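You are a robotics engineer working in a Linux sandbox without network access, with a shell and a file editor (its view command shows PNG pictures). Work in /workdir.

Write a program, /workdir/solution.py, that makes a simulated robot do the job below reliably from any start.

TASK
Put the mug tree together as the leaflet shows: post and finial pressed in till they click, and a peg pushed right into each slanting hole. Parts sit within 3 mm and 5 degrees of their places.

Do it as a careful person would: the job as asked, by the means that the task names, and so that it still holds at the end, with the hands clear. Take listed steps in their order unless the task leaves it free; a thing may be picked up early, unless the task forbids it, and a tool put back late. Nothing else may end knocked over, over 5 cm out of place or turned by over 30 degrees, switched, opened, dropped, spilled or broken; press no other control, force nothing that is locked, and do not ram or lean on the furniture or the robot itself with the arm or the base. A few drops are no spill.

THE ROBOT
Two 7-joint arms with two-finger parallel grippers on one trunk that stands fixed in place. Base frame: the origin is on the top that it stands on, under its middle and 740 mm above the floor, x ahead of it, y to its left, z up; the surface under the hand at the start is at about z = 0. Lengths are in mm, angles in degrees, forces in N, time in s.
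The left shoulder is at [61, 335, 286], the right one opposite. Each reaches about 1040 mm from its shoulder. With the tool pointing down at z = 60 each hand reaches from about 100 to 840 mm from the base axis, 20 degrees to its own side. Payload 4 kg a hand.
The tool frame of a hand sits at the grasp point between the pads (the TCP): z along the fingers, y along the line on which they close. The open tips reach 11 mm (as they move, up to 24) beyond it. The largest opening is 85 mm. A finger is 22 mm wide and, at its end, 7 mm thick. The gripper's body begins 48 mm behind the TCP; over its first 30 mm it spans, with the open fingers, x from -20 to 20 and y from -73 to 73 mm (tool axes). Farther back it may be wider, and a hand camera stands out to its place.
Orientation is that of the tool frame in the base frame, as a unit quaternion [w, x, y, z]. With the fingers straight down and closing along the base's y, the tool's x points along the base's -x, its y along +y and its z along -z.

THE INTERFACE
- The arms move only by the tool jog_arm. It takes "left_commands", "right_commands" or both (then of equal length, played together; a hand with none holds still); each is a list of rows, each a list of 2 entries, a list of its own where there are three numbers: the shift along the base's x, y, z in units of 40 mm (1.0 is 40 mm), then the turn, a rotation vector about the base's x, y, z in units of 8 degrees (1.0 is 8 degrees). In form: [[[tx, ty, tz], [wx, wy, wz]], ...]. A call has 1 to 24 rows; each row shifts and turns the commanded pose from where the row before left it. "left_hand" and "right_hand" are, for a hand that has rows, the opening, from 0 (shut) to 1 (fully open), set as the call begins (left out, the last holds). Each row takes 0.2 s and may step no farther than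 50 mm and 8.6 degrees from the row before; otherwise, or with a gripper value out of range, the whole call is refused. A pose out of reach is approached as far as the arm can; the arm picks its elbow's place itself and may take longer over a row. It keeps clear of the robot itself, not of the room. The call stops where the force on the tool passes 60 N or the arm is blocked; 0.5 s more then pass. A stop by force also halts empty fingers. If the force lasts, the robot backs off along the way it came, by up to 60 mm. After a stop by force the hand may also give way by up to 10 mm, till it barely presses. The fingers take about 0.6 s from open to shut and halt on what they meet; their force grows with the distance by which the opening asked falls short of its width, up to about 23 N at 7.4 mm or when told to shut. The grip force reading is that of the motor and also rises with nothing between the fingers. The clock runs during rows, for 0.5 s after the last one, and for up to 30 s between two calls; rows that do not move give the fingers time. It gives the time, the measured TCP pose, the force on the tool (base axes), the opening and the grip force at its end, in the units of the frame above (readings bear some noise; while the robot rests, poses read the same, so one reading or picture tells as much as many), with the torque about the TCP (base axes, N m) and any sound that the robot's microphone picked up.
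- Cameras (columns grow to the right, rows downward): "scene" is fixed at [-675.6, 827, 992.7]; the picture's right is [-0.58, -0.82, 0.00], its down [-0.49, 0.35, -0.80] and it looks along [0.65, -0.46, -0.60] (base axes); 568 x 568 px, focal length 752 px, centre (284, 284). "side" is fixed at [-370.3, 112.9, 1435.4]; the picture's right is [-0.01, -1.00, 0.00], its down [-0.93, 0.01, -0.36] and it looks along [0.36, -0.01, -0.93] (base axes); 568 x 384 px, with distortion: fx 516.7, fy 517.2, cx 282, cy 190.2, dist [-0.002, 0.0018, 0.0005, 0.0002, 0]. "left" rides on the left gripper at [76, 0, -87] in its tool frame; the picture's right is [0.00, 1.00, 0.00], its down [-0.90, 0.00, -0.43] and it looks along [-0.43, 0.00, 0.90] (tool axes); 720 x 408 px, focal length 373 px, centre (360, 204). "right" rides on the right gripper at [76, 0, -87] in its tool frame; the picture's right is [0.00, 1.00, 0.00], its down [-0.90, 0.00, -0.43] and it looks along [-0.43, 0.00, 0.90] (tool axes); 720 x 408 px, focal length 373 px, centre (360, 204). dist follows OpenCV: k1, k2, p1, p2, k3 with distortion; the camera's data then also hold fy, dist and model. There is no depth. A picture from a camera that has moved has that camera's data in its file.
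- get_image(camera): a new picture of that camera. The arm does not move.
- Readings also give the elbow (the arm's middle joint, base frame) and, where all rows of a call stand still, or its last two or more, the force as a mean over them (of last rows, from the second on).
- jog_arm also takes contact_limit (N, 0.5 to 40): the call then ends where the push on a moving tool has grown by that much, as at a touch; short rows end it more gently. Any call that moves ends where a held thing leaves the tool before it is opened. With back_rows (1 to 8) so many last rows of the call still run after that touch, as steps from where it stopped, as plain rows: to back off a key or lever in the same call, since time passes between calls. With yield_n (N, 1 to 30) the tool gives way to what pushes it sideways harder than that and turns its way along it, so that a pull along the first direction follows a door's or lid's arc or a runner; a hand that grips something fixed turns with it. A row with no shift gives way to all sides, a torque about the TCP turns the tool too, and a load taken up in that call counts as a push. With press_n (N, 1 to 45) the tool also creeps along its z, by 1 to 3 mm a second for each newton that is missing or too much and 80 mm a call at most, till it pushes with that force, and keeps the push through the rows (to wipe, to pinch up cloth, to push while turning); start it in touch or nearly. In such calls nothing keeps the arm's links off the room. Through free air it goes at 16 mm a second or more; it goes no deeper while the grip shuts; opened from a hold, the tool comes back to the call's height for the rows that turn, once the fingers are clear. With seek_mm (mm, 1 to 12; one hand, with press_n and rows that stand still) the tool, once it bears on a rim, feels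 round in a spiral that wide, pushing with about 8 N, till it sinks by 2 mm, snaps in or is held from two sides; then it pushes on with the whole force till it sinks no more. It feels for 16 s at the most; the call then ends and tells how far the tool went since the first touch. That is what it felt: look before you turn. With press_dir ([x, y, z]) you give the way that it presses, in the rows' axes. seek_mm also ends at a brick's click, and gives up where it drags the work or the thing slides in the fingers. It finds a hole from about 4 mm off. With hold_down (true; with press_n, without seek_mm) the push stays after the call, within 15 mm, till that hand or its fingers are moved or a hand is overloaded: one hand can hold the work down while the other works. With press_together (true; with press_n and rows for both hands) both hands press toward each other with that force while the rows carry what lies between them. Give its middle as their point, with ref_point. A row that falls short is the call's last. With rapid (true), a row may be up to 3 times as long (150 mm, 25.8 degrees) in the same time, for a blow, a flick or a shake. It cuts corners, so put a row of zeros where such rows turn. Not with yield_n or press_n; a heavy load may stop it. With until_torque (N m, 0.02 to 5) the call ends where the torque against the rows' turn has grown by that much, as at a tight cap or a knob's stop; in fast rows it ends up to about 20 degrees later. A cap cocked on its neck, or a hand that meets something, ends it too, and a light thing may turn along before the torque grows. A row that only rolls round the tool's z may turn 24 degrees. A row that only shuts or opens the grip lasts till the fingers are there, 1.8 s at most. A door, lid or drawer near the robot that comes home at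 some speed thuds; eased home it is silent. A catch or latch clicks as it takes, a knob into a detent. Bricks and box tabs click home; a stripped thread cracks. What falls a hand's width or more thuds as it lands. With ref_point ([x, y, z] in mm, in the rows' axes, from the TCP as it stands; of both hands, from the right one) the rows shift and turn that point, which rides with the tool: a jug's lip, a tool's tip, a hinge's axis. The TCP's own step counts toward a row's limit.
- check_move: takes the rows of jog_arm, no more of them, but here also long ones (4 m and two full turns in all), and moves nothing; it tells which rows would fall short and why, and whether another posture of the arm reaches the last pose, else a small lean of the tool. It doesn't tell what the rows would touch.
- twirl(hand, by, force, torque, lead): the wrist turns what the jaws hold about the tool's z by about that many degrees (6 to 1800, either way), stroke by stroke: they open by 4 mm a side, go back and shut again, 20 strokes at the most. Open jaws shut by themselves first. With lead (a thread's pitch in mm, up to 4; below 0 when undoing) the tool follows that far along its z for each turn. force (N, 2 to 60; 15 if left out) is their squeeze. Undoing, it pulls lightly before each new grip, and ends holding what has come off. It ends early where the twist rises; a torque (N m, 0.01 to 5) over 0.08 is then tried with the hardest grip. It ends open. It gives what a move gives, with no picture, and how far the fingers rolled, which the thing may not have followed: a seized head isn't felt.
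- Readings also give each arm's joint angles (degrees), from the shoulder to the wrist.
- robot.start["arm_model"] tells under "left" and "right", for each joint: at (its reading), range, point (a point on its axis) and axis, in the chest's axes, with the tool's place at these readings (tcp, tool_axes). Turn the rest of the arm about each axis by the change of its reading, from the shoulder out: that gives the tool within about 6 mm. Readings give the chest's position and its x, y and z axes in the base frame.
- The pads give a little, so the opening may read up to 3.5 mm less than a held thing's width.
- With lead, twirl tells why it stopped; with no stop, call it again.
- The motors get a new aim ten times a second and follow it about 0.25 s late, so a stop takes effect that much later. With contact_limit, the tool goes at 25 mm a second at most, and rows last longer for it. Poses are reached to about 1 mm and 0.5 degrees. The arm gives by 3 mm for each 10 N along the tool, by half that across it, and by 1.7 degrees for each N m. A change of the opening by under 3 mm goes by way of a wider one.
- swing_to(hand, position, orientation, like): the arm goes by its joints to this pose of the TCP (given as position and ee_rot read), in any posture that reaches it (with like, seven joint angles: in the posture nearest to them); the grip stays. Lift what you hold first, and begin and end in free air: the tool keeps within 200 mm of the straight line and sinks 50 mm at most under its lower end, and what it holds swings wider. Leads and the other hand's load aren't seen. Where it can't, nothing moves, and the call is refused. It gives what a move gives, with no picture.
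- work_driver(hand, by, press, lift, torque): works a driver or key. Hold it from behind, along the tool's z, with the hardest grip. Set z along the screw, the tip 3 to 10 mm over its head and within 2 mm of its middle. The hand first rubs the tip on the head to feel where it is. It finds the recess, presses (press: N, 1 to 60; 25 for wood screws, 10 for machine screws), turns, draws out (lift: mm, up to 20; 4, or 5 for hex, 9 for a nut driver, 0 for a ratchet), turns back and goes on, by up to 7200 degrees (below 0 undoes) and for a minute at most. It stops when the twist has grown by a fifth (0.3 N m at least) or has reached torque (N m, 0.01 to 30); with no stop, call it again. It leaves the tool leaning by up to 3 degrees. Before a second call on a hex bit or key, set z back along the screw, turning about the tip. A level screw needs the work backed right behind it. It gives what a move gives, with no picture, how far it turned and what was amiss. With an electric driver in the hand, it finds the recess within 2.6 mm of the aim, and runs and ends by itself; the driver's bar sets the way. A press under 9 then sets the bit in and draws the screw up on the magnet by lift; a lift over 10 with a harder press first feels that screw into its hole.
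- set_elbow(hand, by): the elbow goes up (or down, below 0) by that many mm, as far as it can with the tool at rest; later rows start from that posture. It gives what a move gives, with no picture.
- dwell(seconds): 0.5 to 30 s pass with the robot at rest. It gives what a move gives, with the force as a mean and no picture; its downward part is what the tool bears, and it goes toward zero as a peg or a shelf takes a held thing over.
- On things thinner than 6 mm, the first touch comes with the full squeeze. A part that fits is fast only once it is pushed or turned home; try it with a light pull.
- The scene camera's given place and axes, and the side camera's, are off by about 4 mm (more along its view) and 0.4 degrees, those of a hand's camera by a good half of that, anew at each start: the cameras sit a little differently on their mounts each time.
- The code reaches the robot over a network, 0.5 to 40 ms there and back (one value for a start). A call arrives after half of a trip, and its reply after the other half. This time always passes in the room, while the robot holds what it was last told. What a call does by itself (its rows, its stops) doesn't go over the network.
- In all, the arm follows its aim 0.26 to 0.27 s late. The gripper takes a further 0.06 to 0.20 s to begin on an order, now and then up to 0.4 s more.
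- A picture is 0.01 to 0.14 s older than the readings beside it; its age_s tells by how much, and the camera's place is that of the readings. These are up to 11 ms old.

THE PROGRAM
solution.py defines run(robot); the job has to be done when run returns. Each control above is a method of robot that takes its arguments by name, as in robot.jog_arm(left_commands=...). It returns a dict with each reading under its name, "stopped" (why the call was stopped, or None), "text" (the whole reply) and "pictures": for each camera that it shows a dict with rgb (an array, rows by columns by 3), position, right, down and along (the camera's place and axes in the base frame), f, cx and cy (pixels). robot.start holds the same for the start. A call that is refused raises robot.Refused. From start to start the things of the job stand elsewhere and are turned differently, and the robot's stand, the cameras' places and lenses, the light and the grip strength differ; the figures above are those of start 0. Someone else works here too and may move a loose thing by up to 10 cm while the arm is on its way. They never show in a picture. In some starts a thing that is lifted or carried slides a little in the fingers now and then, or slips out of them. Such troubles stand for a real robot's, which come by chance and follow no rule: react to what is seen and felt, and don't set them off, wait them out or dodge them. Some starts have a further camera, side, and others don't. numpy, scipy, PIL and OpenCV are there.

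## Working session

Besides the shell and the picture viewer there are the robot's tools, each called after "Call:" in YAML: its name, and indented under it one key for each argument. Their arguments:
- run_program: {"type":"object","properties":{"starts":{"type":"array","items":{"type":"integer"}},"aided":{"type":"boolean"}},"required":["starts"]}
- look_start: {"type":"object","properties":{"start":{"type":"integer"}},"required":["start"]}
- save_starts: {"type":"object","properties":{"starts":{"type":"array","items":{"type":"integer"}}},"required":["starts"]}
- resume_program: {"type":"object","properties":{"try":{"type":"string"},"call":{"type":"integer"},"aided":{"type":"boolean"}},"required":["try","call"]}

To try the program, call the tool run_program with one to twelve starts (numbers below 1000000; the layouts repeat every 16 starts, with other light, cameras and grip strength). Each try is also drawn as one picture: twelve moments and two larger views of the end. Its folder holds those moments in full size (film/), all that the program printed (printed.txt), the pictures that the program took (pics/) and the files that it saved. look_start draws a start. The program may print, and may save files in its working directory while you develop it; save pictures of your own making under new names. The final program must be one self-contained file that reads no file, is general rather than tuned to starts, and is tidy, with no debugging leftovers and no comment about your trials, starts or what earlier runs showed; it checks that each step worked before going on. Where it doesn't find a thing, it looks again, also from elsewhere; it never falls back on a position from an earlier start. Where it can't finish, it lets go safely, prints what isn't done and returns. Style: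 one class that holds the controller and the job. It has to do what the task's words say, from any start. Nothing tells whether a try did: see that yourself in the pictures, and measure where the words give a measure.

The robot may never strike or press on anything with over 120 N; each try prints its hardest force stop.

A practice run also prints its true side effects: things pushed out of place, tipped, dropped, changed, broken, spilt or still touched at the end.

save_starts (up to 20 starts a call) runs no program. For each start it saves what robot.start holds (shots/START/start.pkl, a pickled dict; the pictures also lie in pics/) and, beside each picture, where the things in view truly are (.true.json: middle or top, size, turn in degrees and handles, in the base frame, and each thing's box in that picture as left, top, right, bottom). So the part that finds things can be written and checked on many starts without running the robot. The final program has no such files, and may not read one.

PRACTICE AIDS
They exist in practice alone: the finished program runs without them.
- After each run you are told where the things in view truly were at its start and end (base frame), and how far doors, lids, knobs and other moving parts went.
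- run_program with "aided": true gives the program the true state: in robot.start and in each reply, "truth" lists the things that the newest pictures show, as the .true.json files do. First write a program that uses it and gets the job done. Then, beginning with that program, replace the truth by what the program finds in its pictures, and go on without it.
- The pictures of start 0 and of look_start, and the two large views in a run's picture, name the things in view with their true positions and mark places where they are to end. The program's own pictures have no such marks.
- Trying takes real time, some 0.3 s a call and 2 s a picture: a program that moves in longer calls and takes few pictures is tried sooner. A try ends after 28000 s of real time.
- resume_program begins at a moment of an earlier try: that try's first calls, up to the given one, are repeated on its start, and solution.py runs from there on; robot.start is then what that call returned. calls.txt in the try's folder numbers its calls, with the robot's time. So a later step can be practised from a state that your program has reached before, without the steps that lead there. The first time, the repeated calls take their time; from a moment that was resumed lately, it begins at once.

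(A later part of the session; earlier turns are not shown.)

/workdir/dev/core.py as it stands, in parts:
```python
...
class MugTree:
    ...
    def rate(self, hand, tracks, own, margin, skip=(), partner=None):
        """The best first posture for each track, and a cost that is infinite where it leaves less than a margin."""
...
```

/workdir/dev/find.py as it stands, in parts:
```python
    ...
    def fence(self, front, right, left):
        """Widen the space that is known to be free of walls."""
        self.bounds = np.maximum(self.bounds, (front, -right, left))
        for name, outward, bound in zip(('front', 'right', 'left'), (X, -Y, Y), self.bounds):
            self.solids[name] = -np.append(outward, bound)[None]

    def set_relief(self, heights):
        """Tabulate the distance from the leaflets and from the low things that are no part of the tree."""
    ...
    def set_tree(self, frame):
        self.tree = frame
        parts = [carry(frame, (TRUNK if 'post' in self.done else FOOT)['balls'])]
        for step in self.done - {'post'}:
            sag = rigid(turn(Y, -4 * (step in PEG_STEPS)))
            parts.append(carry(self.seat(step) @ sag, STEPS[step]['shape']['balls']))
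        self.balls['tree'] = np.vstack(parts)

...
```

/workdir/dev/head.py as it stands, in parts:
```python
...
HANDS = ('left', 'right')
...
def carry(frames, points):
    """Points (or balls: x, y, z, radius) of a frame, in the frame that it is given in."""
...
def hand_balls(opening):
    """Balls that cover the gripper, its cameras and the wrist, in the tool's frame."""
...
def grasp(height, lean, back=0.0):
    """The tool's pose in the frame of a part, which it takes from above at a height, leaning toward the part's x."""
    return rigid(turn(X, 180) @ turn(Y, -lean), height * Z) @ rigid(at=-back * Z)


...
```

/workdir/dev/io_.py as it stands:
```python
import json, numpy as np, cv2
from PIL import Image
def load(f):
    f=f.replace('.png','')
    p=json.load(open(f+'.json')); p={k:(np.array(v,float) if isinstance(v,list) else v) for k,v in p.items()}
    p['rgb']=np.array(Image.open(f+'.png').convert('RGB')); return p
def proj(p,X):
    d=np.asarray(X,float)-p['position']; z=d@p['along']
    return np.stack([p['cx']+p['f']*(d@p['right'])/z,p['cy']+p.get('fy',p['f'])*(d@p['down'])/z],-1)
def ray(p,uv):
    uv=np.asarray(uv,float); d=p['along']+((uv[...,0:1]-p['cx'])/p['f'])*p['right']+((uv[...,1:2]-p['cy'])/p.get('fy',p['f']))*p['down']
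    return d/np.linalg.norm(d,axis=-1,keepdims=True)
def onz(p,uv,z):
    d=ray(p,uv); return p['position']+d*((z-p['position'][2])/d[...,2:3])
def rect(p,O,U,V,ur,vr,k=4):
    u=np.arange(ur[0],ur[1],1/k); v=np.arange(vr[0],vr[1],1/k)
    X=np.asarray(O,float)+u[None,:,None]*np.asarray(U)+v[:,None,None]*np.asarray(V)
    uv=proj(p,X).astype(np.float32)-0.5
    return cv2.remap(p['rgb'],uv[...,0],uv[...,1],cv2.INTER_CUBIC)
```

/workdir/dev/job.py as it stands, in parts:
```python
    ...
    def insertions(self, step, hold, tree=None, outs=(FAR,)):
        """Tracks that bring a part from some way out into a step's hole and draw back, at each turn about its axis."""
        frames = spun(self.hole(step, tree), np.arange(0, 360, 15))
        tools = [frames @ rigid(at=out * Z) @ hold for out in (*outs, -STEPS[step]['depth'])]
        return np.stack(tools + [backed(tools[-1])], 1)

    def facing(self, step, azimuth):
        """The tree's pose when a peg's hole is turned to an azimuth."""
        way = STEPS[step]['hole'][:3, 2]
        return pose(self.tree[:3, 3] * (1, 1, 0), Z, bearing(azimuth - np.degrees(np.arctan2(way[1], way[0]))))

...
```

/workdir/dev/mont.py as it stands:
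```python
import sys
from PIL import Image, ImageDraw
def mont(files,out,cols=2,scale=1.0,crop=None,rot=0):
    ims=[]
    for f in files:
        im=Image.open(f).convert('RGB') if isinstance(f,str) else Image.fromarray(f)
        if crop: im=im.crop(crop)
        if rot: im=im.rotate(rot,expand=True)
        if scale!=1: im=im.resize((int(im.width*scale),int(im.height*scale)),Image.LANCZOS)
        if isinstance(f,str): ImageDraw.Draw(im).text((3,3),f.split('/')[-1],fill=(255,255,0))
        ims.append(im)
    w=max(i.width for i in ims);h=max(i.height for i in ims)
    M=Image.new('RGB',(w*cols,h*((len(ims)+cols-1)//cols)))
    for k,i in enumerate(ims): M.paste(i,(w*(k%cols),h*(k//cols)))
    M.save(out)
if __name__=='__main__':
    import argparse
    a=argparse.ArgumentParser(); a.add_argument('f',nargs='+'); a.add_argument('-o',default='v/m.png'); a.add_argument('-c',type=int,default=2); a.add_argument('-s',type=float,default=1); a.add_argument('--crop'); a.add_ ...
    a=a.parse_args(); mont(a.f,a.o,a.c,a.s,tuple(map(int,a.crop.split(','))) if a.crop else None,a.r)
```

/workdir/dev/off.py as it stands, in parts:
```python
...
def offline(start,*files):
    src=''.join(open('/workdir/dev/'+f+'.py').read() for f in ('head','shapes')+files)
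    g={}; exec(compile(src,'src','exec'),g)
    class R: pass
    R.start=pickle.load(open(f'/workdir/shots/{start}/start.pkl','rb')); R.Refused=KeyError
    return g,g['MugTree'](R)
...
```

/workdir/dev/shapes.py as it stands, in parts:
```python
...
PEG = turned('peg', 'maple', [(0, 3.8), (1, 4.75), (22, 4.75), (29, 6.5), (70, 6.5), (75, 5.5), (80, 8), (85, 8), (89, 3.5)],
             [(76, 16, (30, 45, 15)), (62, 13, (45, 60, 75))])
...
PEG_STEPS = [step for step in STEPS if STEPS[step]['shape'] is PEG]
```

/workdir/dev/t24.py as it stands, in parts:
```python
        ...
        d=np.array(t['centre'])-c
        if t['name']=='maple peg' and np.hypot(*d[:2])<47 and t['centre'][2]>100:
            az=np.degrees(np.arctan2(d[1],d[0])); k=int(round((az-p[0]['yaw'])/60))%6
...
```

```bash
cd /workdir && cp -r dev dev_v1 && cat dev/data.py && cat > dev/tw.py <<'E'
from off import *
import json
def things(n):
    seen={}
    for f in glob.glob(f'/workdir/shots/{n}/pics/*.true.json'):
        for t in json.load(open(f))['things']: seen[t['name'],tuple(t['centre'])]=t
    return list(seen.values())
def world(n):
    g,s=offline(n,'core','see','find','job'); T=things(n); C=g['CELLS']; H=np.zeros(C.shape[:2]); L=H.copy()
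    for t in T:
        c=np.array(t['centre']); R=g['turn'](g['Z'],t['yaw']); d=(C-c)@R
        if t['name']=='leaflet':
            L=np.maximum(L,np.clip((d[...,1]+68)/np.tan(np.radians(27)),0,270)*(abs(d[...,0])<215))
        elif t['name']=='mug tree foot': s.set_tree(g['rigid'](at=c*(1,1,0)))
        elif not t['name'].startswith(('mug','maple')):
            H=np.maximum(H,min(80,c[2]+t['size'][2]/2+5)*((abs(d[...,0])<t['size'][0]/2+4)&(abs(d[...,1])<t['size'][1]/2+4)))
    s.leaflets=L; s.fence(600,-1035 if n==15 else -540,1000); s.set_relief(H)
    return g,s,T
E
cat > dev/t25.py <<'E'
from tw import *
for n in map(int,sys.argv[1:]):
    g,s,T=world(n); globals().update({k:v for k,v in g.items() if not k.startswith('__')})
    print(n,s.tree[:2,3],[(t['name'][:5],t['yaw']) for t in T if t['name'] in('dowel board',)],sorted({t['yaw'] for t in T if t['name']=='maple peg'}))
    for lev,done in (('lower',0),('middle',2),('upper',4)):
        step=lev+' peg 1'; s.done={'post',*PEG_STEPS[:done]}; row={h:[] for h in HANDS}; t0=s.tree
        for az in range(0,360,30):
            s.set_tree(s.facing(step,az))
            for h in HANDS:
                best=np.inf
                for lean in (15,30,45):
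                    hold=grasp(76,lean); own=np.vstack([hand_balls(30),carry(np.linalg.inv(hold),PEG['balls'][7:])])
                    best=min(best,s.rate(h,s.insertions(step,hold)[::2],own,3,(),np.zeros((0,4)))[1].min())
                row[h].append(best)
        print(f'  {lev:7}',' '.join(f'{min(a,9.9):.1f}/{min(b,9.9):.1f}'.replace('9.9',' - ') for a,b in zip(*row.values())))
E
time python3 dev/t25.py 0 1 2 3 4 5 6 7 8 9 10 11 12 13 14 15
```

```text
import sys; sys.path.insert(0,'/workdir/dev')
from off import *
def survey_data(n,files=('core','see'),first=False):
    shots=pickle.load(open(f'/workdir/runs/009_start{n}/shots.pkl','rb'))
    g,s=offline(n%16,*files); V=[]; T={}
    for k,(c,p,r) in enumerate(shots):
        for t in r.get('truth',[]): T[t['name'],tuple(t['centre'])]=t
        if c in('left','right') and (first or r['time_s']>0):
            s.now=r; V.append(s.view(c,p))
    return g,s,V,list(T.values())
def classes(v):
    im=np.zeros(v['rgb'].shape,np.float32)
    for k,c in (('table',(0,0,200)),('paper',(150,150,150)),('cherry',(255,0,0)),('oak',(0,140,0)),('maple',(255,255,0))): im+=v[k][...,None]*c
    im[v['sight']<4000]*=0.4; im[v['sight']<4000]+=(60,0,60)
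    return im.clip(0,255).astype(np.uint8)
0 [175.  17.] [] [-81.0]
  lower   1.1/0.9 1.1/1.0 1.0/0.9 1.2/1.0 1.6/1.2 2.9/1.1  - /2.7 1.0/3.1 1.0/2.0 1.0/1.0 1.0/0.8 0.9/0.9
  middle  0.9/0.8 0.9/0.9 1.0/1.0 1.1/1.0 1.3/1.2 1.1/1.0 1.2/1.1 0.9/1.1 0.9/1.1 1.0/0.9 1.0/0.8 0.9/0.8
  upper   0.8/0.7 0.9/0.9 1.0/1.1 1.0/1.1 1.1/1.1 1.0/1.0 0.9/1.0 0.8/1.0 0.9/1.0 1.0/0.9 1.0/0.8 0.9/0.7
1 [238.  18.] [] [-80.0]
  lower   1.0/1.1 1.0/1.1 1.0/1.0 1.0/1.0 1.7/1.1 1.2/1.2 0.9/1.1 1.0/1.3 1.1/1.3 1.1/0.9 1.0/0.8 0.9/1.0
  middle  0.9/0.8 0.9/0.9 1.0/1.1 1.0/1.0 1.2/1.1 1.1/1.0 0.9/1.0 0.9/1.1 0.9/1.1 0.9/0.9 1.0/0.8 1.0/0.8
  upper   0.8/0.8 0.9/0.9 1.0/1.2 0.9/1.1 1.0/1.1 0.9/1.0 0.9/1.0 0.8/1.0 0.9/1.0 0.9/0.8 1.0/0.8 1.0/0.7
2 [172.  40.] [('dowel', -98.0)] [-98.0]
  lower   1.0/1.0 1.0/1.1 1.0/1.0 1.2/1.1 2.0/1.2 2.3/1.2  - /1.1 1.0/3.6 1.0/2.2 0.9/1.0 1.0/0.8 0.9/0.9
  middle  0.9/0.7 0.9/0.9 1.0/1.1 1.1/1.1 1.3/1.2 1.2/1.0 1.1/1.1 0.9/1.1 0.9/1.1 1.0/0.9 1.0/0.8 0.9/0.7
  upper   0.8/0.7 0.9/0.9 1.0/1.3 1.0/1.2 1.1/1.2 1.0/1.0 0.9/1.0 0.8/0.9 0.8/0.9 1.0/0.8 1.0/0.7 0.9/0.7
3 [202.  56.] [] [-84.0]
  lower   1.0/1.1 0.9/1.2 1.0/1.1 1.1/1.1  - /1.2 1.8/1.3 1.1/1.1 0.9/1.5 1.0/1.4 0.9/0.9 0.9/0.8 0.9/0.9
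  middle  0.9/0.8 0.9/0.9 1.0/1.2 1.0/1.1 1.5/1.2 1.2/1.0 1.0/1.0 0.9/1.0 0.9/1.0 0.9/0.9 0.9/0.8 0.9/0.8
  upper   0.8/0.8 0.9/1.0 1.0/1.4 1.0/1.2 1.2/1.2 1.1/1.0 0.9/1.0 0.8/1.0 0.8/1.0 0.9/0.8 0.9/0.8 0.9/0.7
4 [189.   7.] [] [-101.0]
  lower   1.1/1.0 1.0/1.0 1.0/1.0 1.1/1.0 1.5/1.2 2.6/1.2 2.0/1.2 1.3/3.1 1.2/1.5 1.0/1.0 1.1/0.8 1.1/0.9
  middle  0.9/0.8 0.9/0.9 0.9/1.0 1.0/1.0 1.2/1.2 1.1/1.0 1.2/1.1 1.2/1.1 1.2/1.2 1.1/0.9 1.1/0.8 1.0/0.8
  upper   0.9/0.7 0.8/0.9 0.8/1.1 0.9/1.1 1.0/1.1 1.0/1.0 1.0/1.0 1.1/1.0 1.2/1.0 1.1/0.8 1.2/0.8 0.9/0.7
5 [245.  37.] [] [-81.0]
  lower   1.0/1.1 1.0/1.2 1.0/1.1 1.1/1.1 1.9/1.2 1.2/1.2 0.9/1.1 1.0/1.2 1.0/1.2 1.0/0.9 1.0/0.9 0.9/0.9
  middle  0.9/0.8 1.0/1.0 1.0/1.1 1.0/1.1 1.3/1.1 1.1/1.0 0.9/1.0 0.9/1.0 0.9/1.0 0.9/0.9 1.0/0.8 0.9/0.8
  upper   0.9/0.8 0.9/1.0 1.0/1.3 1.0/1.1 1.1/1.1 0.9/1.0 0.9/1.0 0.8/1.0 0.8/0.9 0.9/0.8 1.0/0.8 0.9/0.8
6 [162.  46.] [] [-90.0]
  lower   0.9/1.0 1.0/1.0 1.0/1.0 1.2/1.1 2.0/1.2 2.1/1.2 4.0/1.2 1.1/ -  1.0/2.1 0.9/1.0 0.9/0.8 0.9/0.9
  middle  0.8/0.7 0.9/0.9 1.0/1.1 1.1/1.1 1.3/1.2 1.2/1.0 1.4/1.1 0.9/1.1 0.8/1.1 0.9/0.9 0.9/0.8 0.9/0.8
  upper   0.8/0.7 0.9/0.9 1.0/1.2 1.0/1.2 1.1/1.2 1.0/1.0 1.0/1.0 0.8/1.0 0.8/1.0 1.0/0.8 1.0/0.8 0.9/0.7
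7 [223.  22.] [] [-107.0]
  lower   1.0/1.0 1.0/1.1 1.0/1.0 1.1/1.0 1.7/1.2 1.5/1.2 0.9/1.1 1.0/1.5 1.0/1.3 1.0/0.9 1.0/0.8 1.0/0.9
  middle  0.9/0.8 0.9/0.9 1.0/1.0 1.0/1.0 1.2/1.2 1.1/1.0 0.9/1.0 0.8/1.0 0.9/1.1 1.0/0.9 1.0/0.8 1.0/0.7
  upper   0.8/0.7 0.8/0.9 1.0/1.2 0.9/1.1 1.1/1.1 1.0/1.0 0.9/0.9 0.8/1.0 0.9/0.9 1.0/0.8 1.0/0.7 1.0/0.7
8 [161.  31.] [('dowel', -79.0)] [-79.0]
  lower   1.0/0.9 1.0/1.0 1.1/1.0 1.2/1.0 1.7/1.3 1.9/1.4  - / -  1.1/ -  1.0/ -  0.9/1.0 1.0/0.8 0.9/0.8
  middle  0.9/0.7 0.9/0.9 1.0/1.0 1.1/1.1 1.3/1.2 1.2/1.0 1.7/1.2 1.0/1.1 0.9/1.1 1.0/0.9 1.0/0.8 0.9/0.8
  upper   0.8/0.7 0.9/0.9 1.0/1.2 1.0/1.1 1.2/1.2 1.0/1.0 1.1/1.1 0.9/1.0 0.9/1.0 1.0/0.8 1.0/0.8 0.9/0.7
9 [128.  35.] [] [-102.0, -94.0, -92.0, -89.0, -86.0, -83.0]
  lower   1.1/0.9 1.0/1.0 1.1/1.0 1.5/1.1 1.9/1.2 2.0/1.4  - / -   - / -  1.6/ -  0.9/1.1 1.0/0.8 0.9/0.8
  middle  0.9/0.7 1.0/0.9 1.0/1.1 1.2/1.1 1.4/1.3 1.1/1.1  - / -  1.0/1.6 1.0/1.1 1.0/0.9 1.0/0.8 0.9/0.8
  upper   0.8/0.7 0.9/0.9 1.0/1.1 1.1/1.1 1.1/1.2 1.0/1.0 2.3/2.5 1.1/1.3 0.9/1.0 1.0/0.8 1.0/0.8 0.9/0.7
10 [254.  19.] [] [-88.0]
  lower   1.0/1.1 1.0/1.1 1.0/1.1 1.0/1.0 1.6/1.2 1.1/1.2 0.9/1.0 1.0/1.1 1.1/1.2 1.1/0.9 1.0/0.8 0.9/0.9
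  middle  0.9/0.8 0.9/1.0 1.0/1.1 1.0/1.1 1.2/1.1 1.0/1.0 0.9/1.0 0.9/1.0 0.9/1.0 0.9/0.8 1.0/0.8 1.0/0.7
  upper   0.9/0.8 0.9/1.0 1.0/1.2 0.9/1.1 1.0/1.1 0.9/1.0 0.9/0.9 0.8/0.9 0.8/0.9 0.9/0.8 1.1/0.7 1.0/0.7
11 [144.  45.] [] [-83.0]
  lower   1.0/1.0 1.0/1.0 1.1/1.1 1.3/1.1 1.8/1.3 1.7/1.3  - /1.9  - / -  1.3/3.0 0.9/1.1 1.0/0.9 1.0/0.9
  middle  0.9/0.8 1.0/0.9 1.0/1.1 1.2/1.1 1.4/1.3 1.2/1.1 1.9/1.3 1.0/1.6 0.9/1.1 0.9/1.0 1.0/0.8 0.9/0.8
  upper   0.8/0.8 0.9/0.9 1.0/1.1 1.1/1.2 1.2/1.2 1.0/1.1 1.2/1.2 0.9/1.1 0.9/1.0 1.0/0.9 1.0/0.8 0.9/0.7
12 [206.  32.] [('dowel', -82.0)] [-82.0]
  lower   1.1/1.0 1.0/1.0 1.0/1.0 1.1/1.0 2.2/1.2  - /1.2 1.2/1.1 1.2/2.0 1.3/1.4 1.1/0.9 1.1/0.8 1.1/0.9
  middle  1.0/0.8 0.9/0.9 1.0/1.0 1.0/1.0 1.3/1.2 1.2/1.0 1.1/1.0 1.1/1.0 1.1/1.1 1.1/0.9 1.1/0.8 1.1/0.7
  upper   0.9/0.7 0.8/0.9 0.9/1.2 0.9/1.1 1.1/1.1 1.1/1.0 1.0/0.9 1.0/1.0 1.1/0.9 1.1/0.8 1.1/0.8 1.1/0.7
13 [171.  25.] [('dowel', -111.0)] [-111.0]
  lower   0.9/0.9 1.0/1.0 1.0/1.0 1.2/1.0 1.6/1.2 2.3/1.2  - /2.2 1.0/3.2 1.0/ -  1.0/1.0 1.0/0.8 0.9/0.8
  middle  0.9/0.7 0.9/0.9 1.0/1.0 1.1/1.0 1.3/1.2 1.1/1.0 1.4/1.1 0.9/1.1 0.9/1.1 1.0/0.9 1.0/0.8 0.9/0.7
  upper   0.8/0.7 0.9/0.9 1.0/1.2 1.0/1.1 1.1/1.1 1.0/1.0 0.9/1.0 0.8/1.0 0.9/1.0 1.0/0.8 1.0/0.8 0.9/0.7
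14 [158.  12.] [('dowel', -94.0)] [-94.0]
  lower   1.0/0.9 1.0/1.0 1.0/0.9 1.2/1.0 1.7/1.2 3.1/1.4  - / -  1.3/ -  1.0/ -  1.0/1.0 1.0/0.8 0.9/0.8
  middle  0.9/0.7 0.9/0.9 1.0/1.0 1.1/1.0 1.3/1.2 1.0/1.0  - /3.5 0.9/1.1 0.9/1.2 1.0/0.9 1.0/0.8 0.9/0.7
  upper   0.9/0.7 0.9/0.9 1.0/1.1 1.0/1.1 1.1/1.2 0.9/1.0 1.1/1.2 0.8/1.0 0.9/1.0 1.1/0.8 1.1/0.8 0.9/0.7
15 [ 205. -441.] [] [-78.0]
  lower   1.8/0.8 1.0/0.8 0.9/0.9 1.0/1.1 1.1/1.4  - / -   - /1.3  - /1.1  - /1.0  - /1.0  - /0.9  - /0.9
  middle  1.7/0.8 1.0/0.8 0.9/0.9 1.0/0.9 1.2/1.9  - / -   - /1.3  - /1.1  - /1.0  - /0.9  - /0.9  - /0.8
  upper   1.7/0.8 0.9/0.8 0.9/0.8 0.9/1.0 1.1/1.9  - / -   - /1.2  - /1.1  - /1.0  - /0.9  - /0.8  - /0.8
real	2m40.990s
user	2m35.310s
sys	0m4.826s
```

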